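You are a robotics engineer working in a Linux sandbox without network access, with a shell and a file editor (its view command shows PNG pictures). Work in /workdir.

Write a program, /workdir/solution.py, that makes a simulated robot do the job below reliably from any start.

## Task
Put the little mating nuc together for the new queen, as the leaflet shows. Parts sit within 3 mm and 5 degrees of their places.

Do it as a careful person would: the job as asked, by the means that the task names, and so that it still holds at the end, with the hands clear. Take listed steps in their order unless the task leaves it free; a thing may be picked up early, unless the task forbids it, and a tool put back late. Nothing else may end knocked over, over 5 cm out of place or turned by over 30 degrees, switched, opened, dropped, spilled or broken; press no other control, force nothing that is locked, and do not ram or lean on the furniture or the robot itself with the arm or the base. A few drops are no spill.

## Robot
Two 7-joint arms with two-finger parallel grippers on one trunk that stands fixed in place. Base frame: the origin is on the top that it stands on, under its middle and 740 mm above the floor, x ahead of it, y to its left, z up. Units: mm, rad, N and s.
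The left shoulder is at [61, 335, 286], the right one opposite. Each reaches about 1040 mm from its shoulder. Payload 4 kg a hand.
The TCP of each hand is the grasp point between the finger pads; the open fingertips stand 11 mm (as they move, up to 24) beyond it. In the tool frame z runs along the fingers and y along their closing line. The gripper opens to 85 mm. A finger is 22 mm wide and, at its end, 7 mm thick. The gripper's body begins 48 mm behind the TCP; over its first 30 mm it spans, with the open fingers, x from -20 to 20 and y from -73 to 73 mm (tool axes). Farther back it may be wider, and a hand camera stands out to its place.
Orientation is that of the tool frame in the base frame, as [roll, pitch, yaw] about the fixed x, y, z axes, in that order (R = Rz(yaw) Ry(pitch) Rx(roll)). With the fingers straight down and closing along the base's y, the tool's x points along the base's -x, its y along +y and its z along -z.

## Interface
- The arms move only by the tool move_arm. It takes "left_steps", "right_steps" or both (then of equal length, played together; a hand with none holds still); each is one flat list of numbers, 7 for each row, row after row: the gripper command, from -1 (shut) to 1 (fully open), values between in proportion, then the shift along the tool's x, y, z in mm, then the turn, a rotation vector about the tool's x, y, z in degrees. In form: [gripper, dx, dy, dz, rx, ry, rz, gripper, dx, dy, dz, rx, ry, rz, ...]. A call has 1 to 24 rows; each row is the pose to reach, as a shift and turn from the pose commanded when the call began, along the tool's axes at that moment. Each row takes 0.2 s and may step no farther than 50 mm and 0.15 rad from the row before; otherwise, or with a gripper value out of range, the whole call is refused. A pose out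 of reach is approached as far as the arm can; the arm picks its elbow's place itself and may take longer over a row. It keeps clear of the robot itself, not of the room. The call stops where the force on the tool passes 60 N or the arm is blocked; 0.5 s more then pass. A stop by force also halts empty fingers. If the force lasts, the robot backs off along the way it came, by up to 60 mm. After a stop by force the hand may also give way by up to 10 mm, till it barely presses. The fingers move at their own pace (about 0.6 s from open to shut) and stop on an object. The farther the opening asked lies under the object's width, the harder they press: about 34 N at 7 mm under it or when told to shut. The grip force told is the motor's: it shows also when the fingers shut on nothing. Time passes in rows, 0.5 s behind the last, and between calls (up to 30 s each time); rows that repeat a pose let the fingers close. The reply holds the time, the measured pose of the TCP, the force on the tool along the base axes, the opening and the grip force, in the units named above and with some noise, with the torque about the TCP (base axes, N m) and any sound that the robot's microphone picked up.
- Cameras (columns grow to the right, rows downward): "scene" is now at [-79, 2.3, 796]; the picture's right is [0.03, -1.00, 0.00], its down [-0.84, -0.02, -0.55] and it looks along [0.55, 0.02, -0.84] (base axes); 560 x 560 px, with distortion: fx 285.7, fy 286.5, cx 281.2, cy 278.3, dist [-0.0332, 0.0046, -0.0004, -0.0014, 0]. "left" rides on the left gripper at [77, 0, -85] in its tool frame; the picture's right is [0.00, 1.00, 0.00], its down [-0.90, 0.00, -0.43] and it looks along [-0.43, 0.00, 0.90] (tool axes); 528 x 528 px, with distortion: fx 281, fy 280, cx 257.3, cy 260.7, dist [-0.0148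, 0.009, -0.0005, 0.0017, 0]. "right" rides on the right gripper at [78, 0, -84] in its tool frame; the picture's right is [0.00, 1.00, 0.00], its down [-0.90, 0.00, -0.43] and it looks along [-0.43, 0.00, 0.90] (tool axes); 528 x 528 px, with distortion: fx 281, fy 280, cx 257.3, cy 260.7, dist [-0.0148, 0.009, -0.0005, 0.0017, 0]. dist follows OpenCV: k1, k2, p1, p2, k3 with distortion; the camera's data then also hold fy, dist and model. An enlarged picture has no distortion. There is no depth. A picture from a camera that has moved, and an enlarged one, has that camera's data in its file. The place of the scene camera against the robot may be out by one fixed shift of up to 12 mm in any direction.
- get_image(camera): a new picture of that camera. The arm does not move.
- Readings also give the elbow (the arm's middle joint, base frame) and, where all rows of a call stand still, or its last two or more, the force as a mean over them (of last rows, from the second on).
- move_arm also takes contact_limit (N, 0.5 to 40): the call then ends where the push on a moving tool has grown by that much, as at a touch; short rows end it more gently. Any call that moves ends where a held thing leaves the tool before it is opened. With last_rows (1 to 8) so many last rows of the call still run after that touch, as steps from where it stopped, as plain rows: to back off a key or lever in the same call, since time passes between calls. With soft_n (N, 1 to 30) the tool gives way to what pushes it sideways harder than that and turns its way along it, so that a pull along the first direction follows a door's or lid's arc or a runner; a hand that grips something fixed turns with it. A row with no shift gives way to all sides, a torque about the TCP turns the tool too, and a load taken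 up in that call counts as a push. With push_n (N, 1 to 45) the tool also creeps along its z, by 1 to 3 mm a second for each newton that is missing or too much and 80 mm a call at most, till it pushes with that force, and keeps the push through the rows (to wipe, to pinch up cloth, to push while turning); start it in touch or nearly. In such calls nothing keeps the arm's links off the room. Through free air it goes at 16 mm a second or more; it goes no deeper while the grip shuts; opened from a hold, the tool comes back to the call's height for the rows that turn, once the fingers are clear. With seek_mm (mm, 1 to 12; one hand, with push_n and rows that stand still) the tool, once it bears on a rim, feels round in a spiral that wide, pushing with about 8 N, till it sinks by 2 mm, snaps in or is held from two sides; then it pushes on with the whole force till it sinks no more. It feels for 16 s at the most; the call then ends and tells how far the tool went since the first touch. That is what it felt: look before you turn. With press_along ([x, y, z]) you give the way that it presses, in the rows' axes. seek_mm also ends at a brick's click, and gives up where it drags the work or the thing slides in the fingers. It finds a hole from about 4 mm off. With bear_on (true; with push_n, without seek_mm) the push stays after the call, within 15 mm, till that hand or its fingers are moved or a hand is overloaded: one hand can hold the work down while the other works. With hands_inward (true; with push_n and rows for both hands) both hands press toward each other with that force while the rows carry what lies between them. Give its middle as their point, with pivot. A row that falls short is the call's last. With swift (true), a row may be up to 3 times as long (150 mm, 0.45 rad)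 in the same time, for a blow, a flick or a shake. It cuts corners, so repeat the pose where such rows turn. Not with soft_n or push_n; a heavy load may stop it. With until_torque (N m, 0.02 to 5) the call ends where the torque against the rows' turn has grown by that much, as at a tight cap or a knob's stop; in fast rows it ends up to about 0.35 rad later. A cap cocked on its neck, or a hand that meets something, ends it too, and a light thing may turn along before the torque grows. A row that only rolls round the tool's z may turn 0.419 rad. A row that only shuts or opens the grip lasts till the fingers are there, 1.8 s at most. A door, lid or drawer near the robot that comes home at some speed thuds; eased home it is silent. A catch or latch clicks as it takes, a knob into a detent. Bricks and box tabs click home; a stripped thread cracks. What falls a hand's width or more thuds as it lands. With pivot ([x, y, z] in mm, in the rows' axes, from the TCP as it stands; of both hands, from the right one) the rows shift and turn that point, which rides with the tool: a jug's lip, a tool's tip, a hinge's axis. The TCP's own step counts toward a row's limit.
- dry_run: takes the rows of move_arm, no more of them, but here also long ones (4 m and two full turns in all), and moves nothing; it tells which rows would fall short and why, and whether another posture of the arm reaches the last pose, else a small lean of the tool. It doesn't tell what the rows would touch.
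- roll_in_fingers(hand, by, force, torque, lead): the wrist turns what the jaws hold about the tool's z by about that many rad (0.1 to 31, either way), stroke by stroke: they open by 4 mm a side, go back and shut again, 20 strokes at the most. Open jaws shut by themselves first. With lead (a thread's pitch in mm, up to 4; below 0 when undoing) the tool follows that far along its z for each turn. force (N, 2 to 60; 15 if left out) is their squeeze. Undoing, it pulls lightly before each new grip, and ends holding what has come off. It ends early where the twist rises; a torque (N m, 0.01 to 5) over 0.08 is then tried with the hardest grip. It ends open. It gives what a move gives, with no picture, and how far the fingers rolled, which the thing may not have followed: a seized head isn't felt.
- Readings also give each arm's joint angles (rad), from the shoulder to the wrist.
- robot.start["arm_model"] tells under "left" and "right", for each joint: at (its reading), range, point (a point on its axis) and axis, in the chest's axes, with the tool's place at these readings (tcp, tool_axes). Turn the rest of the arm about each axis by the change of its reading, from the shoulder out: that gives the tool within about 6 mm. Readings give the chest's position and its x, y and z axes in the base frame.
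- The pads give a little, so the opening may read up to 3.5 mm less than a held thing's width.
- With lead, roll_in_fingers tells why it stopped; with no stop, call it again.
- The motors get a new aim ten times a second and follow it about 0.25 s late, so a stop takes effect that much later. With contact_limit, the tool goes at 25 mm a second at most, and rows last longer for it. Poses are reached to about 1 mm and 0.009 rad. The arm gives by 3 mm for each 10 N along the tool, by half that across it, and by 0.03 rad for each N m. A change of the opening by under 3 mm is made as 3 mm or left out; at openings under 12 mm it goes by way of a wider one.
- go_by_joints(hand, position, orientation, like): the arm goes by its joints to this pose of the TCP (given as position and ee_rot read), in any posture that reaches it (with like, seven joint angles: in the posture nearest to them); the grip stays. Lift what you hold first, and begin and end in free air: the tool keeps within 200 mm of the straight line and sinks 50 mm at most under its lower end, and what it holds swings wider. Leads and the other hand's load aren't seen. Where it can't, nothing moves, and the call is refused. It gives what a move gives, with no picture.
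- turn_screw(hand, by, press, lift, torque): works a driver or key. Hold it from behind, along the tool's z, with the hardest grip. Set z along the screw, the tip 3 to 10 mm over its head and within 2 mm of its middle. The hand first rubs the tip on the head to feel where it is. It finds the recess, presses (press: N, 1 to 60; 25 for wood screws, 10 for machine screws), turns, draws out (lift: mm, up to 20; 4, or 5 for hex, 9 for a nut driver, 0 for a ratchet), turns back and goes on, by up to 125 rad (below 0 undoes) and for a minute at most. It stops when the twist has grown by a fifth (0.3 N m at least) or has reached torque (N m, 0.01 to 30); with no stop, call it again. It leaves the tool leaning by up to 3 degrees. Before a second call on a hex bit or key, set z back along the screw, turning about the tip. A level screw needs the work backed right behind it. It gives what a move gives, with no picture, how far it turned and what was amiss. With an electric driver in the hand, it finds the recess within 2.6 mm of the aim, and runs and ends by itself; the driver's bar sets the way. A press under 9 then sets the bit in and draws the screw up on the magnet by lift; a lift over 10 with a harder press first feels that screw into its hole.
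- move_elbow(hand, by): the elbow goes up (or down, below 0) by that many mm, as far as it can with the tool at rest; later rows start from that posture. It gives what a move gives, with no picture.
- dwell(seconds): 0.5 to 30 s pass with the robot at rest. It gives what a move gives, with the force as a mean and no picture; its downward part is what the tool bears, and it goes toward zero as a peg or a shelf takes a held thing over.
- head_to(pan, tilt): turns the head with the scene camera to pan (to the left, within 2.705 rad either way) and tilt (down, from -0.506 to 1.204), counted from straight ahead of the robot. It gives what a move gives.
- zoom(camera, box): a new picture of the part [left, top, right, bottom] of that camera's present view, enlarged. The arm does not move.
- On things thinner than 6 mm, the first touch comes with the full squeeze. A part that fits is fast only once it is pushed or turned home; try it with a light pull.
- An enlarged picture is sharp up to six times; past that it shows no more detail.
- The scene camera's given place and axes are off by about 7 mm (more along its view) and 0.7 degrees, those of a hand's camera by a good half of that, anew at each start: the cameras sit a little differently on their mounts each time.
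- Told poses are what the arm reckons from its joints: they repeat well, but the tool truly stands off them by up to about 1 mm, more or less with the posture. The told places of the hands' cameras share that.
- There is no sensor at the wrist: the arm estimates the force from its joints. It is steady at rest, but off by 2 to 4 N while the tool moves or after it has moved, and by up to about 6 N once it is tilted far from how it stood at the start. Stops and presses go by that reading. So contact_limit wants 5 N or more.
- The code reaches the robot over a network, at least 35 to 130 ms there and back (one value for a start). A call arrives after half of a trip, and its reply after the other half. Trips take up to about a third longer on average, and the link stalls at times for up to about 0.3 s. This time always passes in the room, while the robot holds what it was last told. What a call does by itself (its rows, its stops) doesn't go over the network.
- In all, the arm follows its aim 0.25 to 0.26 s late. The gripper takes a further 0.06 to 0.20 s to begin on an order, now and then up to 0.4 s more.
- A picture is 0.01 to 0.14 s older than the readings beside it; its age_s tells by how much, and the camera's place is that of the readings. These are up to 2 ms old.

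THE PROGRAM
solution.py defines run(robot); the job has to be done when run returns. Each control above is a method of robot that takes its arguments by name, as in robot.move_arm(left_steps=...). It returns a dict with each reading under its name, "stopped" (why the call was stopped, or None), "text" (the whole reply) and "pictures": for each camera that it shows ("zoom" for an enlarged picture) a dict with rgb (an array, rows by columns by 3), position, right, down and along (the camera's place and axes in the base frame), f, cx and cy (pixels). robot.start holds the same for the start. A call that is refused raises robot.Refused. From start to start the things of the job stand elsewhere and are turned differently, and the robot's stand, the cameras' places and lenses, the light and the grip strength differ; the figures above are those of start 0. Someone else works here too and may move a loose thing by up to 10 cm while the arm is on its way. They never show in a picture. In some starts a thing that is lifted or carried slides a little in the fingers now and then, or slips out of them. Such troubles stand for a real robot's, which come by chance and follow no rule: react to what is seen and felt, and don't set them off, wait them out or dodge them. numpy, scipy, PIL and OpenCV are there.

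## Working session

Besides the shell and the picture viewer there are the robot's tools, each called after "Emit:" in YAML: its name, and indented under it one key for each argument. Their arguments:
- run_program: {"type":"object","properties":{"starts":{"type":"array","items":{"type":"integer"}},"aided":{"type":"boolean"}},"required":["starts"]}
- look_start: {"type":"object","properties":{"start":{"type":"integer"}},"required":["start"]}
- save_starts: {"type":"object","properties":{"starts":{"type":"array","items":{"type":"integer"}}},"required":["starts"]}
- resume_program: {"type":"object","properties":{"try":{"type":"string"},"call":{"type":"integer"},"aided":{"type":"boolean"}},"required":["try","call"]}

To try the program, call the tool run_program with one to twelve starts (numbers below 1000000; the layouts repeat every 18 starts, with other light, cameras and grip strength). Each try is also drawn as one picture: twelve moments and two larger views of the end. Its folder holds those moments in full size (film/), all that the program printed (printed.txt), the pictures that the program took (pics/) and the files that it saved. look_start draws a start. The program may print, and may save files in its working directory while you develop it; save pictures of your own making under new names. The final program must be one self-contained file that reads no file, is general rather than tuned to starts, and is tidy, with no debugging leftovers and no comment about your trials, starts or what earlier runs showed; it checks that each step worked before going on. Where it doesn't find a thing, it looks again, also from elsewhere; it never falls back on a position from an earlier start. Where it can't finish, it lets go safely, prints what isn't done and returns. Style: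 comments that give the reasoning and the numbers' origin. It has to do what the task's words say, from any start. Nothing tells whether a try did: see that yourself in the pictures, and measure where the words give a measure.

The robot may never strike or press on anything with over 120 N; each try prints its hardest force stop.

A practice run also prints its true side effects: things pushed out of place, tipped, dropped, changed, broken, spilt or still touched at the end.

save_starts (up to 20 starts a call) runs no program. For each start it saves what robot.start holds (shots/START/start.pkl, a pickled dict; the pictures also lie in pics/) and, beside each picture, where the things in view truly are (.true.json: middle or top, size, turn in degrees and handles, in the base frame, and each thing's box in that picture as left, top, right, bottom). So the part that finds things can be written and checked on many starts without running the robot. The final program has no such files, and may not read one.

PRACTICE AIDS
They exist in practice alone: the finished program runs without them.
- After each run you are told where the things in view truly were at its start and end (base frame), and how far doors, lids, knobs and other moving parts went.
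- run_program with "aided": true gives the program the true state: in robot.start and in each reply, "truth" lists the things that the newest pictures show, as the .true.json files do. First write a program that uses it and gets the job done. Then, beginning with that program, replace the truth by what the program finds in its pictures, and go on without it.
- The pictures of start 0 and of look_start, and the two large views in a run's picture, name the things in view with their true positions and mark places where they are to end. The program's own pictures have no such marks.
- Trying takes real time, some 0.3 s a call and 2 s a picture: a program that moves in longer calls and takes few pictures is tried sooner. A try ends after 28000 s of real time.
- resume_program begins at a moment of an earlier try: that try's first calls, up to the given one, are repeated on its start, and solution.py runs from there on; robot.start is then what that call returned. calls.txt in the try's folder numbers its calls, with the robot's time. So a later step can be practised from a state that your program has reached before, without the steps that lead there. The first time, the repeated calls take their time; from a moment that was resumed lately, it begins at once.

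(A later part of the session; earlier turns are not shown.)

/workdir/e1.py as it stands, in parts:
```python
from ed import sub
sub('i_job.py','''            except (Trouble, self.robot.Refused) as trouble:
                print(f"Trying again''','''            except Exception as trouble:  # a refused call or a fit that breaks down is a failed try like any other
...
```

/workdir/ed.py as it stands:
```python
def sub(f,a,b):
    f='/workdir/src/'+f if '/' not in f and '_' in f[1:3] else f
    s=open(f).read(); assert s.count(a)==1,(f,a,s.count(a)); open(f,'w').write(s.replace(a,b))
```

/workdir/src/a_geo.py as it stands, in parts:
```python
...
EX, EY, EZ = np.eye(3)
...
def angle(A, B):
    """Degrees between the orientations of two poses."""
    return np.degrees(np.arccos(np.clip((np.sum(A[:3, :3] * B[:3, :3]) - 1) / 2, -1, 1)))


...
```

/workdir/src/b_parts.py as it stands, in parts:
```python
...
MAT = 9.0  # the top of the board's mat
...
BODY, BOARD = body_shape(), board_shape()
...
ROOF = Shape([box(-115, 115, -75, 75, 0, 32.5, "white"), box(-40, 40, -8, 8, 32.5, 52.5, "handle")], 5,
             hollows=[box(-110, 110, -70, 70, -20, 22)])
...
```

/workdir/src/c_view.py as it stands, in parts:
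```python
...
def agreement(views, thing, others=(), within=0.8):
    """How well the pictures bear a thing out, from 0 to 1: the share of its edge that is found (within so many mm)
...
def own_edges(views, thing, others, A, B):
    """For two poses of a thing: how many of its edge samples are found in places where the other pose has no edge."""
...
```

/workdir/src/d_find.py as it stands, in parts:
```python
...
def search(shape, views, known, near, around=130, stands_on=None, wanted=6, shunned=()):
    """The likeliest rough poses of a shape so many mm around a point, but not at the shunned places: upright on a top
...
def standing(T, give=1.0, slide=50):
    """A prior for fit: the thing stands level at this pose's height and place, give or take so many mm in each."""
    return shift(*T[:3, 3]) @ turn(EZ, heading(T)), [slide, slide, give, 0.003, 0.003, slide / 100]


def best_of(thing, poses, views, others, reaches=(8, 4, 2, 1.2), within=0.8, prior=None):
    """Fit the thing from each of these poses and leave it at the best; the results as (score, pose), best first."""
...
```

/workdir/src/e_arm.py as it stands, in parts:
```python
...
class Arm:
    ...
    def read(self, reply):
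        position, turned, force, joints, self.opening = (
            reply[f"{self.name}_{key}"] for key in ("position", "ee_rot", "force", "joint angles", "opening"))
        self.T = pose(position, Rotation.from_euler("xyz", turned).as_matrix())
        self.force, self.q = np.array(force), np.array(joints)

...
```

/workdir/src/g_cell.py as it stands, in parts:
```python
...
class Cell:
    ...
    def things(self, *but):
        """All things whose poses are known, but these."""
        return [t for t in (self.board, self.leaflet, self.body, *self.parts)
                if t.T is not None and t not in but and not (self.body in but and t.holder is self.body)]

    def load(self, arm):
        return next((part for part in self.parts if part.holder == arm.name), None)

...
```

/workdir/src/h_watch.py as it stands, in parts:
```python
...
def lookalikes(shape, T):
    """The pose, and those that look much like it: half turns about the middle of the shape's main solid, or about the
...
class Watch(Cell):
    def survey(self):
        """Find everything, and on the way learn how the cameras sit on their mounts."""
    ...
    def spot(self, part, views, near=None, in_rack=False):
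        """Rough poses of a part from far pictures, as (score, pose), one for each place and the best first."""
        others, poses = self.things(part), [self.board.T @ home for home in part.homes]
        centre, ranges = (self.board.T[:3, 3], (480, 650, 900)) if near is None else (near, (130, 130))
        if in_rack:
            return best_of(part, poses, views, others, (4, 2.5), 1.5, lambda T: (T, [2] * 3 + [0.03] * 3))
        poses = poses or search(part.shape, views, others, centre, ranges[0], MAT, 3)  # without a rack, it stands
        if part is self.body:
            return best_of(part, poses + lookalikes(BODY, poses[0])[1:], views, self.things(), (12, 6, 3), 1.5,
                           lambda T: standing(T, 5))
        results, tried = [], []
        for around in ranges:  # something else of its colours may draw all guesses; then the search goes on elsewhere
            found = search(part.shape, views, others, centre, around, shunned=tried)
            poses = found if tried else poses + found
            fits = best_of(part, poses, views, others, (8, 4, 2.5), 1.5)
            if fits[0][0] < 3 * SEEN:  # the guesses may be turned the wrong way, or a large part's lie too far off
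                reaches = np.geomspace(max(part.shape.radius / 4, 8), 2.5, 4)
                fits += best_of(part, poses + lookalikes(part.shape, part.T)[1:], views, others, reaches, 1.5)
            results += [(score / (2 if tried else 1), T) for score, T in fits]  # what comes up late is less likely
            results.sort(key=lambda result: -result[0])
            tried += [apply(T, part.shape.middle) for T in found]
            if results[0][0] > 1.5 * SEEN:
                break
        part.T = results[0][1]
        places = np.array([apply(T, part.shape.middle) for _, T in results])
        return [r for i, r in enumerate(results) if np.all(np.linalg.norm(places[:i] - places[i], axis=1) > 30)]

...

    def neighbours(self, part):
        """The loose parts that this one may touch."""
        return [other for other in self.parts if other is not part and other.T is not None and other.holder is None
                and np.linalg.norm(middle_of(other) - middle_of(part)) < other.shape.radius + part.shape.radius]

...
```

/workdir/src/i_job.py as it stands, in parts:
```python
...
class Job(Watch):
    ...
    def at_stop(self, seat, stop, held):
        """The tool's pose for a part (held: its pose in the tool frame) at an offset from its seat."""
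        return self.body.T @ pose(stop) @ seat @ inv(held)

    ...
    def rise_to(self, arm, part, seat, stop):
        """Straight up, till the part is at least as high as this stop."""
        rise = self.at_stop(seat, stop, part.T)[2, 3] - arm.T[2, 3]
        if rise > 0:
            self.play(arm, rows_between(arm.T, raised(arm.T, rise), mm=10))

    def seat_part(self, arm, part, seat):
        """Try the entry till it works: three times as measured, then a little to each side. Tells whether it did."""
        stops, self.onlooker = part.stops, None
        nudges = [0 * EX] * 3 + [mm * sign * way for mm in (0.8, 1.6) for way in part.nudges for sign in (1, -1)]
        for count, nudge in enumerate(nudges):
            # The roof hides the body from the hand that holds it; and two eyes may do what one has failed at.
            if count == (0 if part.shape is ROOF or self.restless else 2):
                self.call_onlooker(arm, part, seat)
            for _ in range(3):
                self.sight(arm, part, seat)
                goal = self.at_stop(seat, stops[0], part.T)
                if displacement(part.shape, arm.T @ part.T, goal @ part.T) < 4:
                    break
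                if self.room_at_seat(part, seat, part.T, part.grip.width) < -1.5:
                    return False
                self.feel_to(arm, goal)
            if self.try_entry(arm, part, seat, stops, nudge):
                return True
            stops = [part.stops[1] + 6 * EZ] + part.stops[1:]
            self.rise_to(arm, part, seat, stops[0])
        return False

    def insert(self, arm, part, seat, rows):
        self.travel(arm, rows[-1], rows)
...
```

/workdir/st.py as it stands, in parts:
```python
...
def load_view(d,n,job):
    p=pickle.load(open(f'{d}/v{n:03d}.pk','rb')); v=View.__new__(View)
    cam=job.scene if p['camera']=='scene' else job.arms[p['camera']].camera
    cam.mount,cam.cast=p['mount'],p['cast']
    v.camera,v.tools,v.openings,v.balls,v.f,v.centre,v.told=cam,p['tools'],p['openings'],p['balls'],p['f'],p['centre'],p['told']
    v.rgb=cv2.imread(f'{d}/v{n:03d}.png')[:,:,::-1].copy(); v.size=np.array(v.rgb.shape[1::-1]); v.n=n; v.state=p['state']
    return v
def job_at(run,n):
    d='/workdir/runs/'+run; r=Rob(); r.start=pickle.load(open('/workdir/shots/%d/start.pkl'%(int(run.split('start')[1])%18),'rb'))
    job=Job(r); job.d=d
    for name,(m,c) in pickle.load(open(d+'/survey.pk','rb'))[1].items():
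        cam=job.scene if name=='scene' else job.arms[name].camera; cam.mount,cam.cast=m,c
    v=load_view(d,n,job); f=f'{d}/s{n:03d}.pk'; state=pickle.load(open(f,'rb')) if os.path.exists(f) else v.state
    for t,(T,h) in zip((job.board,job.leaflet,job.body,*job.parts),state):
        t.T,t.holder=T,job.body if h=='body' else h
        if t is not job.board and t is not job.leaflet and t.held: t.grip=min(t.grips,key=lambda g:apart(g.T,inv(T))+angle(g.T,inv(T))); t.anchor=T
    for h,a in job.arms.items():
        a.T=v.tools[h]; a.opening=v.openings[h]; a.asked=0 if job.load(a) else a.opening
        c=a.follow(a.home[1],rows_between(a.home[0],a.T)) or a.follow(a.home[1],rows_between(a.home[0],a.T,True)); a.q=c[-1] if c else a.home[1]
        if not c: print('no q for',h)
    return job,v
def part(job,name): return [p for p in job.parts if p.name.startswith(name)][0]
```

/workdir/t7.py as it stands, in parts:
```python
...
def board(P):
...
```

```bash
cd /workdir && export OMP_NUM_THREADS=1 OPENBLAS_NUM_THREADS=1; python lg.py 027_start131 4-5 60 all | cut -c1-210 | tail -32; echo; python lg.py 027_start131 7-9 85 all | cut -c1-210 | tail -72
```

```text
#138 t229 l travel<go_and_see<call_onlooker n=12 err [ 0.2 0.2 -0. ] 0.48 F [-1. -1. -0.5] o85.3  v48r v49l |b 0.45 d1.2 0.59 d20.4 SLIP 20.4 JOINT slid (-13.9 0.0 0.5|0.0 -3.3 0.1) inbody (0.0 -15.3 83.7|-3.1 
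#141 t232 r feel_to n=7 err [ 6. -5.4 30.4] 2.43 F [-3.4 0.7 1.4] o11.9 STOP 3 v50r v51l |b 0.44 d1.3 0.51 d1.1 JOINT slid (-14.6 -0.0 1.2|0.1 -3.4 0.1) inbody (0.1 -12.4 82.1|-2.5 0.0 0.0)
#144 t234 r feel_to n=7 err [ 5. -3.8 28.5] 1.76 F [-2.8 -0.1 1.2] o11.9 STOP 3 v52r v53l |b 0.45 d1.2 0.57 d8.2 SLIP 8.9 JOINT slid (-12.9 0.1 -0.5|0.1 -7.7 0.1) inbody (1.0 -16.4 81.4|-6.0 0.2 -0.2)
#147 t237 r feel_to n=7 err [ 3.8 -1.5 29.5] 4.73 F [-4.4 0.8 2. ] o11.9 STOP 3
#148 t238 r feel_to<lower n=2 err [ 4.9 -2.7 35.8] 4.17 F [-2.6 -0.2 0.7] o11.9 STOP 1
 ENTRY comb frame False (0.8 -12.6 62.6|-4.1 0.4 -0.1) v54r v55l |b 0.46 d1.1 0.56 d1.0 JOINT slid (-13.6 -0.1 -0.0|0.1 -7.8 0.1) inbody (0.2 -12.5 80.3|-4.2 0.4 -0.1)
#151 t241 r feel_to n=6 err [ 3. -2. 27.7] 3.68 F [-3.4 -0.3 1.5] o11.9 STOP 3 v56r v57l |b 0.45 d1.5 0.48 d0.8 JOINT slid (-13.0 -0.0 -0.3|0.1 -7.7 0.1) inbody (1.0 -10.0 80.5|-3.6 -0.3 -0.0)
#154 t243 r feel_to n=6 err [ 2.5 -2. 27.4] 1.75 F [-4.4 1.1 1. ] o11.9 STOP 3 v58r v59l |b 0.46 d1.2 0.54 d14.1 SLIP 14.2 JOINT slid (-8.7 0.1 -0.8|0.1 -16.0 0.1) inbody (0.7 -16.7 79.1|-10.0 -0.0 -0.1)
#157 t246 r feel_to n=7 err [ 1.4 -0.1 29.9] 7.97 F [-3.3 1.8 -0.5] o11.9 STOP 3
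#158 t247 r feel_to<lower n=2 err [ 1.7 -0.8 35.2] 6.37 F [-4.5 0.9 0. ] o11.9 STOP 1
 ENTRY comb frame False (0.6 -11.9 60.6|-6.4 0.1 -0.3) v60r v61l |b 0.48 d1.2 0.47 d0.9 JOINT slid (-9.3 -0.0 -0.2|0.1 -16.0 0.1) inbody (0.5 -11.8 78.7|-6.4 0.1 -0.4)
#161 t250 r feel_to n=6 err [ 1.2 0. 27.8] 5.42 F [-4.5 -0.2 0.2] o11.9 STOP 3 v62r v63l |b 0.48 d1.1 0.40 d0.5 JOINT slid (-8.9 0.0 -0.6|0.1 -16.0 0.1) inbody (1.1 -10.2 79.3|-5.4 -0.2 -0.0)
#164 t252 r feel_to n=6 err [ 1.1 0.1 27.6] 3.24 F [-1.7 0.9 1.8] o11.9 STOP 3 v64r v65l |b 0.48 d1.1 0.50 d14.2 SLIP 14.5 JOINT slid (-5.1 0.1 -0.4|0.2 -24.0 0.1) inbody (0.6 -16.7 78.0|-11.2 0.1 0.1)
#167 t255 r feel_to n=7 err [-2.3 2.6 28.1] 7.97 F [-3.8 0. -0.8] o11.9 STOP 3
#168 t256 r feel_to<lower n=2 err [-2.1 2.4 34. ] 6.88 F [-3.4 -0.3 1.1] o11.9 STOP 1
 ENTRY comb frame False (-0.1 -9.2 58.8|-6.9 0.1 0.1) v66r v67l |b 0.48 d1.3 0.47 d9.5 SLIP 9.5 JOINT slid (-2.1 0.1 0.3|0.2 -29.6 0.2) inbody (-0.1 -16.5 77.4|-12.5 0.2 0.1)
#171 t260 r rise_to n=5 err [ 0.3 1.2 -1.2] 0.77 F [-2.7 0.4 0.2] o11.9 
!!!! Trouble('the comb frame does not go in')

comb frame
#172 t263 r travel<park<free_arm_for n=10 err [-1.9 1. 0.5] 0.16 F [0.4 0. 0.5] o11.9 
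#173 t265 l travel<go_and_see n=5 err [-0. -0.6 0.1] 0.24 F [-0.6 0.1 1.1] o85.3  v68l
#175 t268 l travel<go_and_see n=12 err [ 0.2 1.2 -0.5] 0.68 F [0.1 1.8 1. ] o85.3  v69l
 best nuc body inspect 0.39 0.39 0.39 0.39 0.39 0.39 (434.8 60.2 9.1|0.0 -0.1 -134.9)
#177 t273 l travel<park n=10 err [ 3.6 -0.1 -0.6] 0.78 F [-1.1 0. -0.9] o85.3 
#179 t283 r travel<set_down n=7 err [ 0.7 0.5 -0.3] 0.25 F [-0.4 0.2 1.7] o11.9 
#180 t287 r set_down n=2 err [ 0.1 -1. 0.2] 0.20 F [-0.1 -1.3 0.5] o11.9 
#181 t289 r feel_to<set_down n=7 err [-0.3 0.6 1.7] 0.22 F [-1.3 -1.1 6.4] o11.9 
#182 t291 r jaws<let_go<set_down n=1 err [ 0. -0.2 0. ] 0.13 F [-0.1 -0.7 0.4] o23.5 
#183 t292 r let_go<set_down n=4 err [ 0.8 -0.2 -1.6] 0.11 F [0. 0. 0.8] o85.3 
!!!! Trouble("the comb frame can't be put in as it was held")


#257 t430 r feel_to n=1 err [0.8 0.4 0.9] 0.07 F [-2.4 -1.1 0.1] o64.5 
#258 t431 r jaws n=1 err [-0.1 -0.2 0.1] 0.00 F [-2.5 -0.7 0.4] o48.1 
#259 t432 r feel_to n=3 err [ 0.2 -0.7 -0.2] 0.06 F [-1.6 -1.6 -0.2] o48.1 
#260 t434 r travel n=5 err [-0.5 1.1 -0.8] 0.06 F [-1.2 0.6 1.1] o15.7 STOP exc
!!!! Trouble('the vent slide has left the fingers')

vent slide
#261 t436 r travel<go_and_see n=5 err [ 0.4 -0.8 -0.9] 0.10 F [-0.1 0.6 0.7] o85.3  v97r
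#264 t444 r travel<go_and_see n=31 err [-0.2 -0.7 0. ] 0.47 F [-1.1 0.8 1.6] o85.3  v98r
 best vent slide spot 0.51 0.35 0.33 0.29 0.28 0.18 0.01 0.00 (548.8 45.5 15.4|-75.0 -12.8 153.2)
#266 t447 r travel<go_and_see n=4 err [ 0. -0.8 1.9] 0.35 F [-1.3 0.7 0.3] o85.3  v99r
#269 t454 r travel<go_and_see n=23 err [-0.6 0.5 -1. ] 0.36 F [ 0.4 -0.6 1.6] o85.3  v100r
#271 t458 r travel<go_and_see n=16 err [ 0.3 -0.3 0.2] 0.12 F [-4. -0.5 0.4] o85.3  v101r
 best vent slide inspect 0.66 0.52 0.49 0.46 (549.3 46.6 14.2|73.0 11.4 -27.0)
 best vent slide inspect 0.66 0.52 0.49 0.04 (549.4 46.6 14.2|73.0 11.3 -27.1)
 best vent slide inspect 0.66 0.52 0.49 0.04 (549.4 46.6 14.2|73.0 11.3 -27.1)
== no plan 3.7s
== plan vent slide right w 48 56 cost 4.6 (1.2 10.2 72.2|176.0 -40.6 -90.0) lean 36 26.2s
#273 t490 r travel<reach_for n=8 err [-0.8 -0. -1.2] 0.11 F [-1.9 -0.9 -0.2] o55.9  v102r 0.62 d0.5 (549.4 46.5 14.3|73.4 10.9 -26.8) inbody (-71.2 90.7 5.4|73.3 10.8 108.3)
#275 t492 r close_on n=2 err [-0. 0.1 1. ] 0.20 F [-1.8 -0.3 2.5] o55.9 
#276 t493 r feel_to n=5 err [-0.1 -0.1 -0. ] 0.10 F [-1.3 -0.9 1.3] o55.9 
#277 t495 r jaws n=1 err [-0.1 -0.1 0. ] 0.15 F [-1.1 -1. 1. ] o48.9 
#278 t496 r feel_to n=3 err [0.8 0.2 0.1] 0.00 F [-2.2 0.2 -0.2] o48.9 
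#279 t497 r travel n=2 err [-0.4 -0.7 -0.5] 0.00 F [-1.9 0.3 0.2] o48.9  v103r 0.52 d0.9 slid (-0.4 -0.0 0.5|-0.0 0.4 0.0) inbody (-70.5 125.5 43.1|72.9 10.8 108.5)
#281 t502 r travel<set_down n=15 err [ 0.3 -0.1 0.5] 0.20 F [-2.6 -1.9 0.4] o48.9 
#282 t506 r set_down n=2 err [0.2 0.6 0.1] 0.24 F [-2.8 -0.9 0. ] o48.9 
#283 t508 r feel_to<set_down n=7 err [ 0. -0.1 1. ] 0.42 F [-1.4 -0.5 3.9] o48.9 
#284 t509 r jaws<let_go<set_down n=1 err [ 0.1 -0.1 -1.2] 0.52 F [-1.5 -0.8 1.2] o60.5 
#285 t511 r let_go<set_down n=4 err [-0.3 -0.3 -0.1] 0.18 F [-3.1 -1.1 0.2] o85.3 
!!!! Trouble("the vent slide can't be put in as it was held")

vent slide
#286 t513 r travel<go_and_see n=9 err [-0.2 0.1 1.1] 0.23 F [-2. 0.3 0.6] o85.3  v104r
#289 t521 r travel<go_and_see n=34 err [1. 0.3 0.7] 0.43 F [ 0.5 -0.6 1.2] o85.3  v105r
#293 t532 r travel<go_and_see n=42 err [ 0.5 -0.4 0.3] 0.41 F [-0.4 -0.5 0.9] o85.3  v106r
#295 t535 r travel<park<free_arm_for n=9 err [-0.1 -1.4 -1.3] 0.19 F [-0.5 0.3 0.8] o85.3 
#296 t537 l travel<go_and_see n=7 err [0.7 1.1 0.1] 0.10 F [-1.5 1.3 0. ] o85.3  v107l
#298 t540 l travel<go_and_see n=8 err [ 0.1 1.1 -0. ] 0.21 F [-2.7 0.3 -0.5] o85.3  v108l
#300 t543 l travel<go_and_see n=8 err [-0.3 -1.3 0.2] 0.54 F [-1.4 -0.5 -0.7] o85.3  v109l
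#302 t544 l travel<park n=4 err [-0.5 -1.2 -0.5] 0.21 F [-0.8 0.6 0.3] o85.3  v110s
 best vent slide spot 0.55 0.46 0.42 0.24 0.23 0.04 0.00 0.00 (221.9 -39.2 10.1|70.5 0.8 45.3)
#306 t557 r travel<go_and_see n=42 err [ 0.5 -0.8 -0.5] 0.30 F [-0.9 -0.6 1.1] o85.3  v111r
#309 t566 r travel<go_and_see n=35 err [-0.3 0.1 -0.4] 0.25 F [-2.3 -0.2 1.9] o85.3  v112r
#311 t569 r travel<go_and_see n=12 err [0.6 0.2 0.8] 0.40 F [-0.7 -1.5 -0.7] o85.3  v113r
 best vent slide inspect 0.71 0.71 0.33 0.16 (222.3 -39.5 9.7|70.1 -0.4 45.5)
 best vent slide inspect 0.71 0.57 0.50 0.01 (222.3 -39.5 9.7|70.0 -0.4 45.5)
 best vent slide inspect 0.71 0.57 0.50 0.01 (222.3 -39.5 9.7|70.0 -0.4 45.5)
== plan vent slide right w 48 64 cost 2.0 (0.0 17.4 36.0|90.0 -90.0 0.0) lean 20 1.5s
#313 t575 r travel<reach_for n=12 err [-0.3 0.1 0.3] 0.63 F [0.7 0.7 0.5] o64.5  v114r 0.70 d0.1 (222.4 -39.4 9.6|70.0 -0.4 45.4) inbody (220.9 -79.4 0.6|70.0 -0.4 -179.5)
#315 t577 r close_on n=2 err [-0.8 -1.3 -1. ] 0.36 F [ 1. -0.2 1.1] o64.5 
#316 t578 r feel_to n=5 err [0.4 0.8 0.3] 0.00 F [-0.6 -0.7 1.7] o64.5 
#317 t580 r jaws n=1 err [-0.1 0. 0.1] 0.06 F [ 0.2 -0.5 1.3] o48.1 
#318 t581 r feel_to n=3 err [0.2 0.7 0.6] 0.00 F [0.3 0. 0.7] o48.1 
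#319 t582 r travel n=1 err [ 0.2 -0.4 0.1] 0.00 F [-0.8 0.8 -0.6] o48.1  v115r 0.66 d1.0 slid (-0.2 -0.0 1.1|-0.0 -0.5 0.0) inbody (220.3 -79.4 27.1|70.3 -0.2 -179.6)
#322 t588 r travel n=22 err [-0.5 0.4 -0.3] 0.14 F [-2.7 0.1 1. ] o48.1  v116r 0.55 d0.2 slid (-0.4 -0.0 1.3|-0.0 -0.5 0.0) inbody (-169.4 -20.4 195.7|45.2 -0.0 -45.0)
#324 t592 l travel n=13 err [0.3 0.5 0.5] 0.20 F [-1.7 -0.7 0.3] o25.9  v117l 0.58 d2.2 (539.9 192.5 205.4|45.1 -0.1 179.9) inbody (-167.7 -19.4 196.3|45.1 -0.1 -45.0)
#326 t593 l close_on n=3 err [-0.3 -0.6 -0.4] 0.25 F [-1.9 -0.6 0.4] o25.9 
#327 t594 l feel_to n=5 err [-0.1 -0.1 0.7] 0.00 F [-0.9 0.9 0.2] o25.9 
#328 t596 l jaws n=1 err [ 0.1 -0.1 0. ] 0.46 F [-0.3 0.7 -0.6] o14.0 
#329 t597 r jaws n=1 err [0.4 0. 0. ] 0.08 F [-2.2 -0.3 0.9] o59.9 
#330 t598 r hand_over n=4 err [-0.2 -0.3 0. ] 0.11 F [-2.9 0.8 0.9] o59.9 
#331 t602 r travel<park n=14 err [-1.6 1.3 -0.1] 0.21 F [ 0.3 -0.4 0.3] o59.9  v118l 0.43 d0.4 slid (0.4 -0.0 -0.0|0.0 -0.2 0.0) inbody (-168.3 -19.8 196.7|45.1 -0.1 -45.0)
#333 t605 l travel n=8 err [ 0.3 0.4 -0.2] 0.45 F [0.4 1.5 0.3] o14.0 
#334 t610 r travel<go_and_see<call_onlooker n=16 err [ 0.2 -1.3 -0.4] 0.25 F [-2.5 -0.9 -1.3] o84.8  v119l v120r |b 0.30 d0.6 0.41 d0.8 JOINT slid (0.8 -0.0 -0.7|0.0 -0.3 0.0) inbody (47.6 -73.3 124.5|0.4 0.1 -
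#337 t614 l feel_to<lower n=14 err [ 0.3 -0.5 -0.2] 0.11 F [0.3 1.3 0. ] o14.0  v121l v122l v123r |b 0.29 d1.6 0.62 d0.4 JOINT slid (0.6 0.0 -0.4|0.0 -0.4 -0.0) inbody (48.2 -69.8 55.0|0.4 0.2 -0.1)
#341 t617 l feel_to<lower n=1 err [0.1 0.5 0.1] 0.00 F [-0.4 0.6 0.2] o14.0 
#342 t618 l feel_to<lower n=5 err [-0.4 -0.6 -0.2] 0.00 F [-0.7 0.3 -0.1] o14.0  v124l v125r |b 0.28 d1.0 0.55 d0.1 JOINT slid (0.7 0.0 -0.3|0.0 -0.4 0.0) inbody (48.5 -70.5 39.9|0.3 0.2 -0.1)
#345 t621 l feel_to<lower n=6 err [0.2 0.8 0.8] 0.00 F [-1.5 1.3 -0.3] o14.0 
#346 t623 l feel_to<lower n=6 err [ 0.1 -0.8 -0.4] 0.00 F [-0.8 0.6 0.8] o14.0 
 ENTRY vent slide False (0.5 0.7 -5.4|0.3 0.2 -0.1)
#347 t625 l rise_to n=6 err [-0.2 0.5 0.4] 0.11 F [-0.4 1. 0.1] o14.0  v126l v127r |b 0.29 d1.5 0.58 d0.1 JOINT slid (0.6 0.0 -0.3|0.0 -0.3 0.0) inbody (48.2 -69.6 62.3|0.4 0.0 -0.1)
#350 t627 l feel_to<lower n=2 err [ 0.4 0.2 -0.8] 0.11 F [-1. 1.3 -0.3] o14.0  v128l v129l v130r |b 0.29 d1.2 0.64 d0.1 JOINT slid (0.6 -0.0 -0.3|0.0 -0.3 0.0) inbody (47.8 -70.3 55.1|0.4 0.2 -0.1)
```

```bash
cd /workdir && export OMP_NUM_THREADS=1 OPENBLAS_NUM_THREADS=1; python lg.py 027_start131 4 17 all full| cut -c1-330 | tail -13; grep -h "best nuc body" runs/02[3-7]*/log.txt | awk '{print $4}' | sort | uniq -c; sed -n '/^def best_of/,/^$/p' src/d_find.py; sed -n '/^def agreement/,$p' src/c_view.py; sed -n 20,47p src/b_parts.py
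```

```text
#121 t208 r close_on n=3 (357.2 -273.3 115.5|-179.7 -39.3 135.1) err [-0.1 1. -0.8] 0.25 F [-1.4 0. 1.5] o28.4 
#122 t209 r feel_to n=5 (348.8 -264.5 99.6|-179.6 -39.2 135.1) err [ 1.3 -0.1 0.3] 0.16 F [-2.5 -0.7 1. ] o28.4 
#123 t210 r feel_to n=1 (347.0 -264.6 99.5|-179.7 -39.2 135.0) err [-0.5 -0.2 0.2] 0.16 F [-2.3 -0.4 1.6] o28.4 
#124 t211 r jaws n=1 (347.0 -264.7 99.6|179.9 -39.5 135.3) err [ 0. -0.1 0.1] 0.44 F [-2.4 -0.3 1.8] o11.9 
#125 t212 r feel_to n=3 (347.3 -264.7 114.8|179.8 -39.5 135.3) err [0.3 0. 0.2] 0.11 F [-2.3 -0.6 -0.8] o11.9 
#126 t213 r travel n=1 (346.6 -264.4 126.3|179.8 -39.5 135.4) err [-0.4 0.3 -0.3] 0.09 F [-3.1 0.4 0. ] o11.9  v43r 0.29 d0.3 slid (-0.4 -0.1 0.3|-0.0 -0.2 -0.0) inbody (-291.2 -125.3 25.9|-0.7 -0.3 0.3)
#128 t217 r travel n=12 (466.1 28.5 227.1|-179.6 -40.0 134.7) err [ 1.1 -1.2 -1.1] 0.26 F [-0.8 -0.3 -0.7] o11.9  v44r 0.28 d0.1 slid (-0.5 -0.1 0.3|-0.0 -0.2 -0.0) inbody (-0.2 -1.9 127.7|-0.2 0.1 -0.1) |b 0.20 d0.8
#130 t220 r feel_to<lower n=17 (465.1 30.3 194.8|-179.5 -40.0 134.7) err [-0.3 0.7 47.6] 0.11 F [-1.9 0. 0.1] o11.9 STOP 9
 ENTRY comb frame False (-0.2 0.4 76.6|-0.2 0.3 0.0) v45r 0.29 d0.0 slid (-0.5 -0.1 0.3|-0.0 -0.2 -0.0) inbody (-0.2 0.4 95.7|-0.2 0.3 0.0) |b 0.21 d0.4
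#132 t222 r feel_to n=9 (465.4 30.0 194.4|-179.5 -40.0 134.7) err [ 0.2 0.6 41.2] 0.38 F [-1.7 -0.1 0.6] o11.9 STOP 3 v46r 0.28 d0.0 slid (-0.5 -0.2 0.3|-0.0 -0.2 -0.0) inbody (0.1 -0.0 95.0|-0.2 0.3 -0.0) |b 0.22 d0.2
#134 t223 r feel_to n=9 (465.4 29.9 194.0|-179.5 -40.1 134.7) err [ 0.1 0.4 40.8] 0.33 F [-2.5 -0.4 1.5] o11.9 STOP 3 v47r 0.28 d0.0 slid (-0.5 -0.2 0.3|-0.0 -0.2 -0.1) inbody (-0.1 0.1 94.7|-0.1 0.3 -0.0) |b 0.19 d0.3
#136 t225 r feel_to n=9 (465.7 30.7 193.7|-179.5 -40.1 134.7) err [ 0.6 1.1 40.6] 0.33 F [-3.1 -0.3 0.9] o11.9 STOP 3
#137 t226 r feel_to<lower n=2 (465.6 30.4 193.6|-179.8 -40.4 134.9) err [ 0.4 0.7 46.4] 0.36 F [-4.3 -0.2 -0.7] o11.9 STOP 1
     11 inspect<find
     56 survey<get_bearings
def best_of(thing, poses, views, others, reaches=(8, 4, 2, 1.2), within=0.8, prior=None):
    """Fit the thing from each of these poses and leave it at the best; the results as (score, pose), best first."""
    results = []
    for thing.T in poses:
        fit(views, [thing], others, reaches, prior and {thing: prior(thing.T)})
        score = agreement(views, thing, others, within)
        if prior is None:  # a resting thing neither floats nor sinks into another
            score /= 1 + (gap_between(thing, others) / (5 * within)) ** 4
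        results.append((score, thing.T))
    results.sort(key=lambda result: -result[0])
    thing.T = results[0][1]
    return results

def agreement(views, thing, others=(), within=0.8):
    """How well the pictures bear a thing out, from 0 to 1: the share of its edge that is found (within so many mm)
    times the share of its skin that has the right colour. Ten samples' worth of doubt is added to each."""
    others = [t for t in others if t is not thing]
    matches = [Match(view, thing, others, 2 * within) for view in views]
    found = np.concatenate([m.misses(within)[1] for m in matches if m.count] + [np.zeros(10)])
    like = np.concatenate([likeness(*view.skin_tints(thing, others)) for view in views] + [np.full(10, 0.5)])
    return found.mean() * like.mean()


def own_edges(views, thing, others, A, B):
    """For two poses of a thing: how many of its edge samples are found in places where the other pose has no edge."""
    counts = np.zeros(2)
    for view in views:
        pair = [Match(view, Thing(thing.shape, T, thing.holder), [t for t in others if t is not thing], 1.6)
                for T in (A, B)]
        for i, (mine, theirs) in enumerate((pair, pair[::-1])):
            if mine.count and theirs.count:
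                way = (mine.pixels[:, None] - theirs.pixels) * mine.mm[:, None, None]
                near = np.linalg.norm(way, axis=2) < thing.shape.gap
                shared = near & (np.abs(np.sum(way * theirs.across, 2)) < 1.2)
                counts[i] += mine.misses(0.8)[1][~shared.any(1)].sum()
    return counts
MAT = 9.0  # the top of the board's mat
NOTCHES = (-72, -36, 0)  # along the body, for the frames
GROOVE = 26.1  # for the excluder
CHANNEL = 48  # to either side, on the outer wall, for the slides
FEED_HOLE, CELL_HOLE = 63, -18  # along the crown board


def prism(ring, axis, a, b, colour=None):
    """A polygon, given in the two other axes, drawn out along an axis from a to b."""
    return Solid(np.insert(np.array(ring, float), axis, a, 1), np.insert(np.array(ring, float), axis, b, 1), colour)


def body_shape():
    solids = [box(-94, 94, -54, 54, 0, 12, "wood")]
    for s in (1, -1):
        solids += [box(-108, 108, s * 61, s * 68, 0, 107, "blue"), box(s * 101, s * 108, -61, 61, 0, 107, "blue"),
                   box(-101, 101, s * 54, s * 61, 0, 85, "blue"), box(s * 94, s * 101, -54, 54, 0, 85, "blue"),
                   box(s * 94, s * 101, -61, 61, 85, 99, "wood"),
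                   box(s * CHANNEL - 25, s * CHANNEL + 25, -75.6, -68, 4, 8, "steel")]
        for a, b in zip([-94] + [x + 6.75 for x in NOTCHES], [x - 6.75 for x in NOTCHES] + [94]):
            tooth = [(a, 85), (b, 85), (b, 96), (b - 2 * (b < 94), 99), (a + 2 * (a > -94), 99), (a, 96)]
            solids.append(prism(tooth, 1, s * 54, s * 61, "steel"))
        for k in (1, -1):
            solids += [box(GROOVE + k * 2.25, GROOVE + k * 6.1, s * 48, s * 54, 12, 84.5, "wood"),
                       box(s * CHANNEL + k * 25, s * CHANNEL + k * 29, -75.6, -68, 4, 49, "steel"),
                       box(s * CHANNEL + k * 19, s * CHANNEL + k * 25, -75.6, -72.6, 8, 49, "steel")]
    return Shape(solids, 4)
```

```bash
cd /workdir && export OMP_NUM_THREADS=1 OPENBLAS_NUM_THREADS=1; python ov.py 027_start131 44 47 48 49 68 69 && echo ok
```

```text
ok
```

View /workdir/m.png

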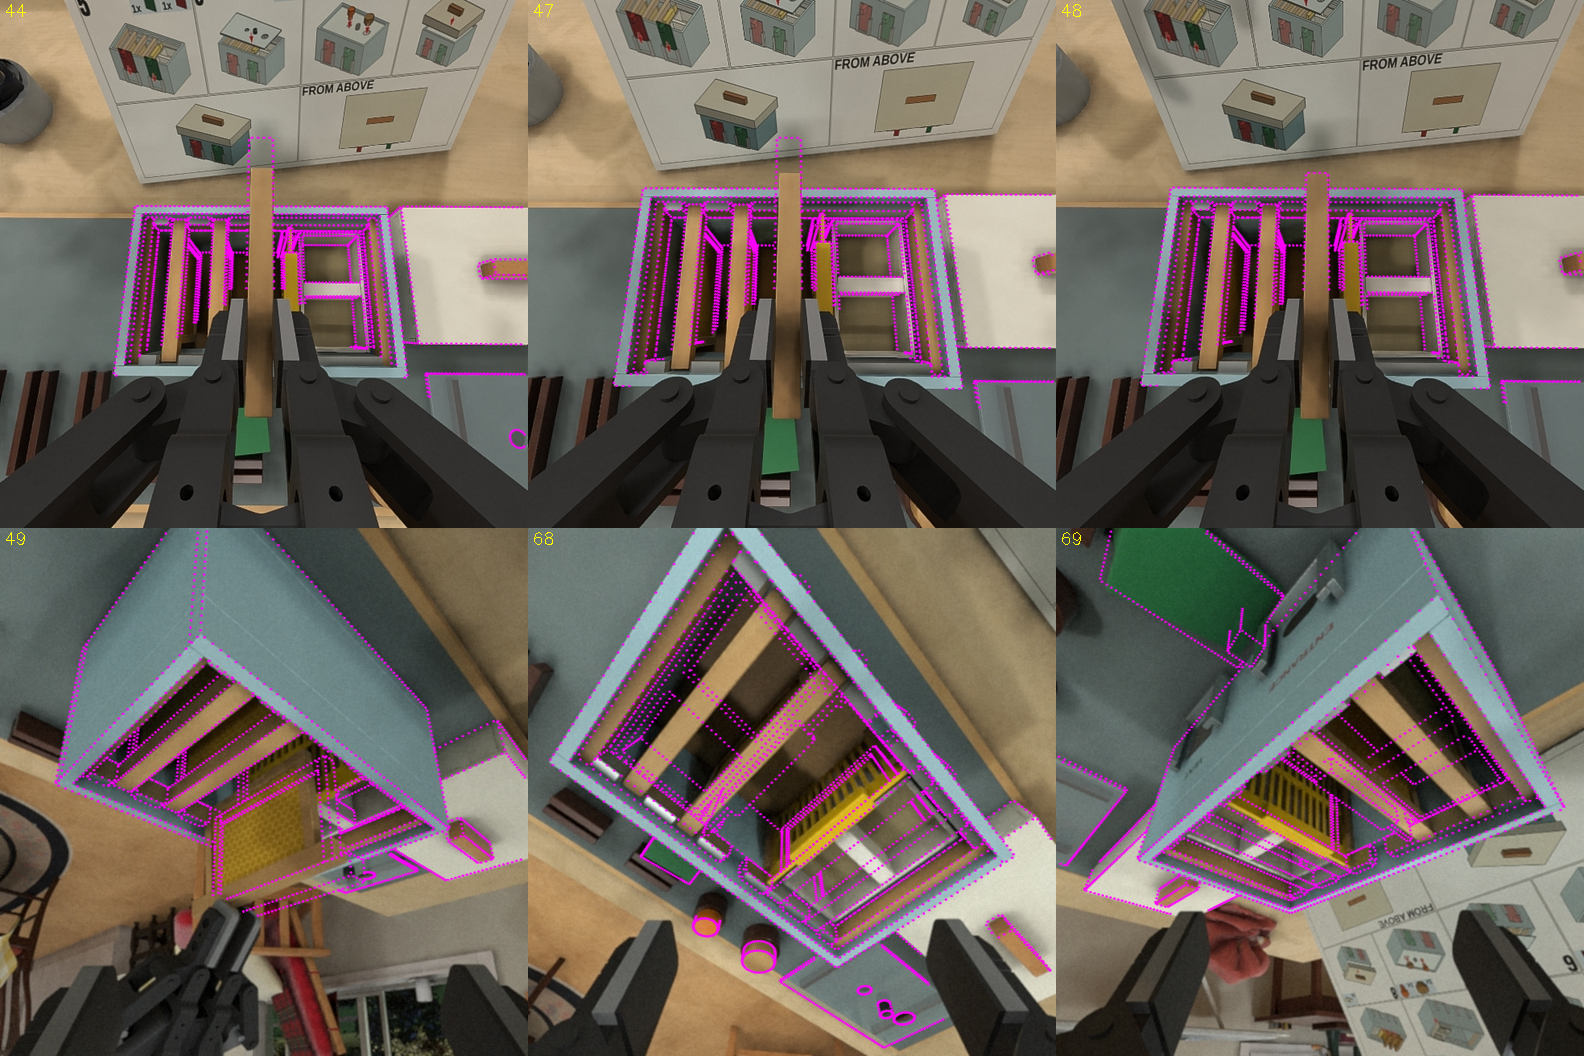

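```bash
cd /workdir && export OMP_NUM_THREADS=1 OPENBLAS_NUM_THREADS=1; cat > flip.py <<'E'
from st import *
import glob,re
cases=[]
for f in sorted(glob.glob('runs/02[3-7]*/log.txt'))+sorted(glob.glob('runs/01[5-9]*/log.txt')):
    L=open(f).read().split('\n'); run=f.split('/')[1]; vs=[]; first=True
    for l in L:
        m=re.match(r'#\d+ view (\d+) (\w+) (\w+)',l)
        if m: vs.append((int(m.group(1)),m.group(2)))
        if 'best nuc body inspect' in l: cases.append((run,'insp',[n for n,_ in vs[-2:]]))
        if 'best nuc body survey' in l and first and run>'025': cases.append((run,'surv',[n for n,c in vs if c!='scene'])); first=False
k,K=int(sys.argv[1]),int(sys.argv[2])
for run,kind,ns in cases[k::K]:
  try:
    job,v=job_at(run,ns[-1]); st=pickle.load(open(job.d+'/survey.pk','rb'))
    views=[load_view(job.d,n,job) for n in ns]; b=job.body
    if kind=='surv':
        b.T=st[0][2][0]; job.board.T=st[0][0][0]
        for w in views: w.camera.mount=st[1][w.camera.name][0]
    T0=b.T
    if angle(T0,st[0][2][0])>90: T0=lookalikes(BODY,T0)[1]; print('FLIPPED',end=' ')
    out=[];Ts=[]
    for T in lookalikes(BODY,T0):
        s=best_of(b,[T],views,job.things(),(8,4,2,1.2),0.8 if kind=='insp' else 2,prior=lambda T: standing(T,5))[0][0]; Ts.append(b.T)
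        ins=[agreement(views,p,job.things()) for p in job.parts if p.holder is b]
        out.append('%.3f parts %.2f'%(s,sum(ins)))
    print(run,kind,len(ins),'turned %.0f'%angle(T0,st[0][2][0]),out,own_edges(views,b,job.things(),*Ts),flush=True)
  except Exception as e: print(run,'ERR',repr(e)[:60])
E
(python flip.py 0 2 > f0.txt 2>&1 & python flip.py 1 2 > f1.txt 2>&1; wait); cat f0.txt f1.txt | grep -v "no q" | sort -k2,2 -k1,1 | cut -c1-130
```

```text
FLIPPED 015_start65 insp 10 turned 0 ['0.579 parts 2.54', '0.690 parts 0.30'] [51.44  0.28]
FLIPPED 023_start82 insp 9 turned 0 ['0.672 parts 1.85', '0.680 parts 0.16'] [10.43  2.99]
FLIPPED 027_start131 insp 4 turned 0 ['0.389 parts 1.09', '0.391 parts 0.04'] [133.53  13.22]
015_start55 insp 2 turned 0 ['0.324 parts 0.65', '0.211 parts 0.02'] [78.61 36.46]
015_start55 insp 2 turned 0 ['0.330 parts 0.57', '0.221 parts 0.02'] [78.48 36.94]
015_start55 insp 2 turned 0 ['0.363 parts 0.40', '0.295 parts 0.07'] [305.11   9.88]
015_start55 insp 2 turned 0 ['0.374 parts 0.42', '0.300 parts 0.07'] [311.47  10.59]
015_start55 insp 2 turned 1 ['0.390 parts 0.50', '0.280 parts 0.05'] [182.47  20.54]
018_start55 insp 2 turned 0 ['0.477 parts 0.44', '0.262 parts 0.01'] [76.42 32.99]
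018_start55 insp 2 turned 0 ['0.490 parts 0.44', '0.306 parts 0.01'] [323.52   8.2 ]
019_start70 insp 3 turned 0 ['0.390 parts 0.89', '0.285 parts 0.03'] [188.68  19.12]
023_start81 insp 4 turned 0 ['0.410 parts 1.28', '0.342 parts 0.05'] [213.59  18.3 ]
023_start82 insp 9 turned 0 ['0.688 parts 1.59', '0.673 parts 0.26'] [3.52 4.25]
024_start89 insp 5 turned 0 ['0.386 parts 1.77', '0.344 parts 0.44'] [308.7   11.15]
025_start104 insp 10 turned 0 ['0.703 parts 2.40', '0.596 parts 0.08'] [ 6.41 31.82]
025_start99 insp 10 turned 0 ['0.613 parts 2.21', '0.492 parts 0.29'] [20.69  7.26]
025_start99 insp 10 turned 0 ['0.637 parts 1.88', '0.511 parts 0.20'] [13.25  9.29]
025_start99 insp 10 turned 0 ['0.651 parts 1.96', '0.515 parts 0.21'] [14.8   9.76]
027_start125 insp 5 turned 0 ['0.414 parts 1.77', '0.355 parts 0.48'] [280.37  12.63]
027_start131 insp 5 turned 0 ['0.443 parts 1.37', '0.314 parts 0.27'] [53.75 25.9 ]
025_start100 surv 0 turned 0 ['0.575 parts 0.00', '0.451 parts 0.00'] [413.05  99.44]
025_start101 surv 0 turned 0 ['0.605 parts 0.00', '0.507 parts 0.00'] [583.73  33.22]
025_start103 surv 0 turned 0 ['0.659 parts 0.00', '0.542 parts 0.00'] [416.18  71.35]
025_start104 surv 0 turned 0 ['0.616 parts 0.00', '0.500 parts 0.00'] [462.42  37.54]
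025_start105 surv 0 turned 0 ['0.647 parts 0.00', '0.503 parts 0.00'] [591.35  72.92]
025_start106 surv 0 turned 0 ['0.628 parts 0.00', '0.478 parts 0.00'] [529.49  64.29]
025_start107 surv 0 turned 0 ['0.579 parts 0.00', '0.462 parts 0.00'] [438.21  79.69]
025_start109 surv 0 turned 0 ['0.610 parts 0.00', '0.490 parts 0.00'] [496.84  31.18]
025_start96 surv 0 turned 0 ['0.624 parts 0.00', '0.504 parts 0.00'] [550.12  79.86]
025_start97 surv 0 turned 0 ['0.622 parts 0.00', '0.478 parts 0.00'] [405.83  40.71]
025_start98 surv 0 turned 0 ['0.637 parts 0.00', '0.493 parts 0.00'] [551.87  51.86]
025_start99 surv 0 turned 0 ['0.629 parts 0.00', '0.496 parts 0.00'] [455.73  43.02]
026_start110 surv 0 turned 0 ['0.555 parts 0.00', '0.411 parts 0.00'] [396.94  53.57]
026_start111 surv 0 turned 0 ['0.579 parts 0.00', '0.460 parts 0.00'] [500.13  47.96]
026_start112 surv 0 turned 0 ['0.619 parts 0.00', '0.476 parts 0.00'] [401.03  36.57]
026_start113 surv 0 turned 0 ['0.630 parts 0.00', '0.475 parts 0.00'] [412.69  43.55]
026_start114 surv 0 turned 0 ['0.656 parts 0.00', '0.496 parts 0.00'] [492.61  63.53]
026_start116 surv 0 turned 0 ['0.613 parts 0.00', '0.482 parts 0.00'] [417.58  30.71]
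026_start117 surv 0 turned 0 ['0.655 parts 0.00', '0.507 parts 0.00'] [491.27  45.66]
026_start118 surv 0 turned 0 ['0.668 parts 0.00', '0.511 parts 0.00'] [440.06  72.84]
026_start119 surv 0 turned 0 ['0.587 parts 0.00', '0.472 parts 0.00'] [513.27  54.6 ]
026_start120 surv 0 turned 0 ['0.607 parts 0.00', '0.438 parts 0.00'] [372.09  73.7 ]
026_start121 surv 0 turned 0 ['0.647 parts 0.00', '0.504 parts 0.00'] [427.   114.18]
026_start123 surv 0 turned 0 ['0.623 parts 0.00', '0.498 parts 0.00'] [578.46  31.82]
027_start124 surv 0 turned 0 ['0.595 parts 0.00', '0.432 parts 0.00'] [479.64  53.84]
027_start125 surv 0 turned 0 ['0.627 parts 0.00', '0.495 parts 0.00'] [519.87  43.62]
027_start126 surv 0 turned 0 ['0.595 parts 0.00', '0.450 parts 0.00'] [479.64  41.69]
027_start127 surv 0 turned 0 ['0.579 parts 0.00', '0.424 parts 0.00'] [502.73  66.22]
027_start128 surv 0 turned 0 ['0.634 parts 0.00', '0.484 parts 0.00'] [413.99  58.72]
027_start129 surv 0 turned 0 ['0.563 parts 0.00', '0.447 parts 0.00'] [484.39  51.83]
027_start130 surv 0 turned 0 ['0.626 parts 0.00', '0.504 parts 0.00'] [491.3  34.4]
027_start131 surv 0 turned 0 ['0.614 parts 0.00', '0.458 parts 0.00'] [414.25  39.55]
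027_start132 surv 0 turned 0 ['0.646 parts 0.00', '0.502 parts 0.00'] [556.72  56.79]
027_start134 surv 0 turned 0 ['0.560 parts 0.00', '0.440 parts 0.00'] [452.45  50.28]
027_start136 surv 0 turned 0 ['0.638 parts 0.00', '0.498 parts 0.00'] [389.55  74.33]
027_start137 surv 0 turned 0 ['0.595 parts 0.00', '0.487 parts 0.00'] [551.34  31.42]
```

```bash
cd /workdir && export OMP_NUM_THREADS=1 OPENBLAS_NUM_THREADS=1; python - <<'E'
from ed import sub
sub('h_watch.py','''        if part is self.body:
            poses = [part.T] + search(BODY, part.views, self.things(part), middle, stands_on=MAT, wanted=2)
            score = best_of(part, [turned for T in poses for turned in lookalikes(BODY, T)], part.views, self.things(),
                            (15, 8, 4, 2, 1.2), prior=lambda T: standing(T, 5))
        else:
''','''        if part is self.body:
            poses = [part.T] + search(BODY, part.views, self.things(part), middle, stands_on=MAT, wanted=2)
            score = best_of(part, [turned for T in poses for turned in lookalikes(BODY, T)], part.views, self.things(),
                            (15, 8, 4, 2, 1.2), prior=lambda T: standing(T, 5))
            self.face_body(part.views)
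        else:
''')
sub('h_watch.py','''    def neighbours(self, part):
''','''    def face_body(self, views):
        """The body fits about as well either way round. The edges of its channels and notches tell which way is right,
        and so do the parts that are in it, each counted as a hundred edge samples."""
        body, poses = self.body, lookalikes(BODY, self.body.T)
        proof = own_edges(views, body, self.things(), *poses)
        for i, body.T in enumerate(poses):
            proof[i] += 100 * sum(agreement(views, part, self.things()) for part in self.parts if part.holder is body)
        body.T = poses[proof.argmax()]

    def neighbours(self, part):
''')
sub('i_job.py','''            stops = [part.stops[1] + 6 * EZ] + part.stops[1:]
            self.rise_to(arm, part, seat, stops[0])
''','''            stops = [part.stops[1] + 6 * EZ] + part.stops[1:]
            if arm.T[2, 3] > self.at_stop(seat, stops[0], part.T)[2, 3] + 3:  # stopped where it should have had room
                stops, doubt = part.stops, True
            self.rise_to(arm, part, seat, stops[0])
''')
sub('i_job.py','''        stops, self.onlooker = part.stops, None
''','''        # The roof hides the body from the hand that holds it; and two eyes may do what one has failed at.
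        stops, self.onlooker, doubt = part.stops, None, part.shape is ROOF or self.restless
''')
sub('i_job.py','''            # The roof hides the body from the hand that holds it; and two eyes may do what one has failed at.
            if count == (0 if part.shape is ROOF or self.restless else 2):
''','''            if doubt or count == 2:
''')
E
sed -n '/def seat_part/,/def insert/p' src/i_job.py; cat > flip2.py <<'E'
exec(open('flip.py').read().split('k,K=')[0])
for run,kind,ns in cases:
    if kind!='insp': continue
    job,v=job_at(run,ns[-1]); st=pickle.load(open(job.d+'/survey.pk','rb')); views=[load_view(job.d,n,job) for n in ns]; r=[]
    for T in lookalikes(BODY,job.body.T):
        job.body.T=T; job.face_body(views); r.append(round(angle(job.body.T,st[0][2][0])))
    print(r,end=' ')
E
python flip2.py | grep -v "no q"; python - <<'E'
import glob,re
# how often is an entry stopped early (more than 9 mm above the second stop), and what came of it
S={'queen':94,'feede':94,'comb ':29,'vent ':48,'entra':48,'crown':15,'cork ':16,'cell ':26,'roof ':18}
for f in sorted(glob.glob('/workdir/runs/02[3-7]*/log.txt')):
    for b in open(f).read().split('==== install ')[1:]:
        e=re.findall(r'ENTRY (.....).*?(True|False) \(\S+ \S+ (\S+)\|',b)
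        if any(float(z)>S[n]+9 for n,_,z in e): print(f[14:-8],e[0][0],[(k[0],round(float(z))) for _,k,z in e])
E
```

```text
    def seat_part(self, arm, part, seat):
        """Try the entry till it works: three times as measured, then a little to each side. Tells whether it did."""
        # The roof hides the body from the hand that holds it; and two eyes may do what one has failed at.
        stops, self.onlooker, doubt = part.stops, None, part.shape is ROOF or self.restless
        nudges = [0 * EX] * 3 + [mm * sign * way for mm in (0.8, 1.6) for way in part.nudges for sign in (1, -1)]
        for count, nudge in enumerate(nudges):
            if doubt or count == 2:
                self.call_onlooker(arm, part, seat)
            for _ in range(3):
                self.sight(arm, part, seat)
                goal = self.at_stop(seat, stops[0], part.T)
                if displacement(part.shape, arm.T @ part.T, goal @ part.T) < 4:
                    break
                if self.room_at_seat(part, seat, part.T, part.grip.width) < -1.5:
                    return False
                self.feel_to(arm, goal)
            if self.try_entry(arm, part, seat, stops, nudge):
                return True
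            stops = [part.stops[1] + 6 * EZ] + part.stops[1:]
            if arm.T[2, 3] > self.at_stop(seat, stops[0], part.T)[2, 3] + 3:  # stopped where it should have had room
                stops, doubt = part.stops, True
            self.rise_to(arm, part, seat, stops[0])
        return False

    def insert(self, arm, part, seat, rows):
[1, 1] [0, 0] [0, 0] [0, 0] [0, 0] 
027_start131 comb  [('F', 77), ('F', 76), ('F', 63), ('F', 61), ('F', 59)]
```

```bash
cd /workdir && export OMP_NUM_THREADS=1 OPENBLAS_NUM_THREADS=1; python flip2.py | tr '\n' ' ' | sed 's/no q for [a-z]*//g'; echo; python lg.py 027_start131 4 6 all full| cut -c1-330; python ov.py 027_start131 42 43 44 && echo ok
```

```text
[0, 0] [0, 0] [0, 0]  [0, 0] [0, 0] [0, 0] [0, 0] [0, 0]  [0, 0] [0, 0] [0, 0] [0, 0] [0, 0]  [0, 0]  [0, 0]  [1, 1] [0, 0] [0, 0] [0, 0] [0, 0] 

comb frame
== plan comb frame right w 12 28 cost 4.6 (0.0 -43.2 89.7|-180.0 -40.0 90.0) lean 39 1.5s
#119 t206 r travel<reach_for n=10 (372.3 -290.4 144.0|-179.7 -39.4 135.1) err [-0.6 -0.8 2.1] 0.23 F [-2.9 -0.4 0.3] o28.4  v42r 0.69 d0.9 (317.6 -234.9 9.1|-0.7 0.1 45.2) inbody (-290.8 -125.8 -0.6|-0.7 -0.1 0.1)
#121 t208 r close_on n=3 (357.2 -273.3 115.5|-179.7 -39.3 135.1) err [-0.1 1. -0.8] 0.25 F [-1.4 0. 1.5] o28.4 
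#122 t209 r feel_to n=5 (348.8 -264.5 99.6|-179.6 -39.2 135.1) err [ 1.3 -0.1 0.3] 0.16 F [-2.5 -0.7 1. ] o28.4 
ok
```

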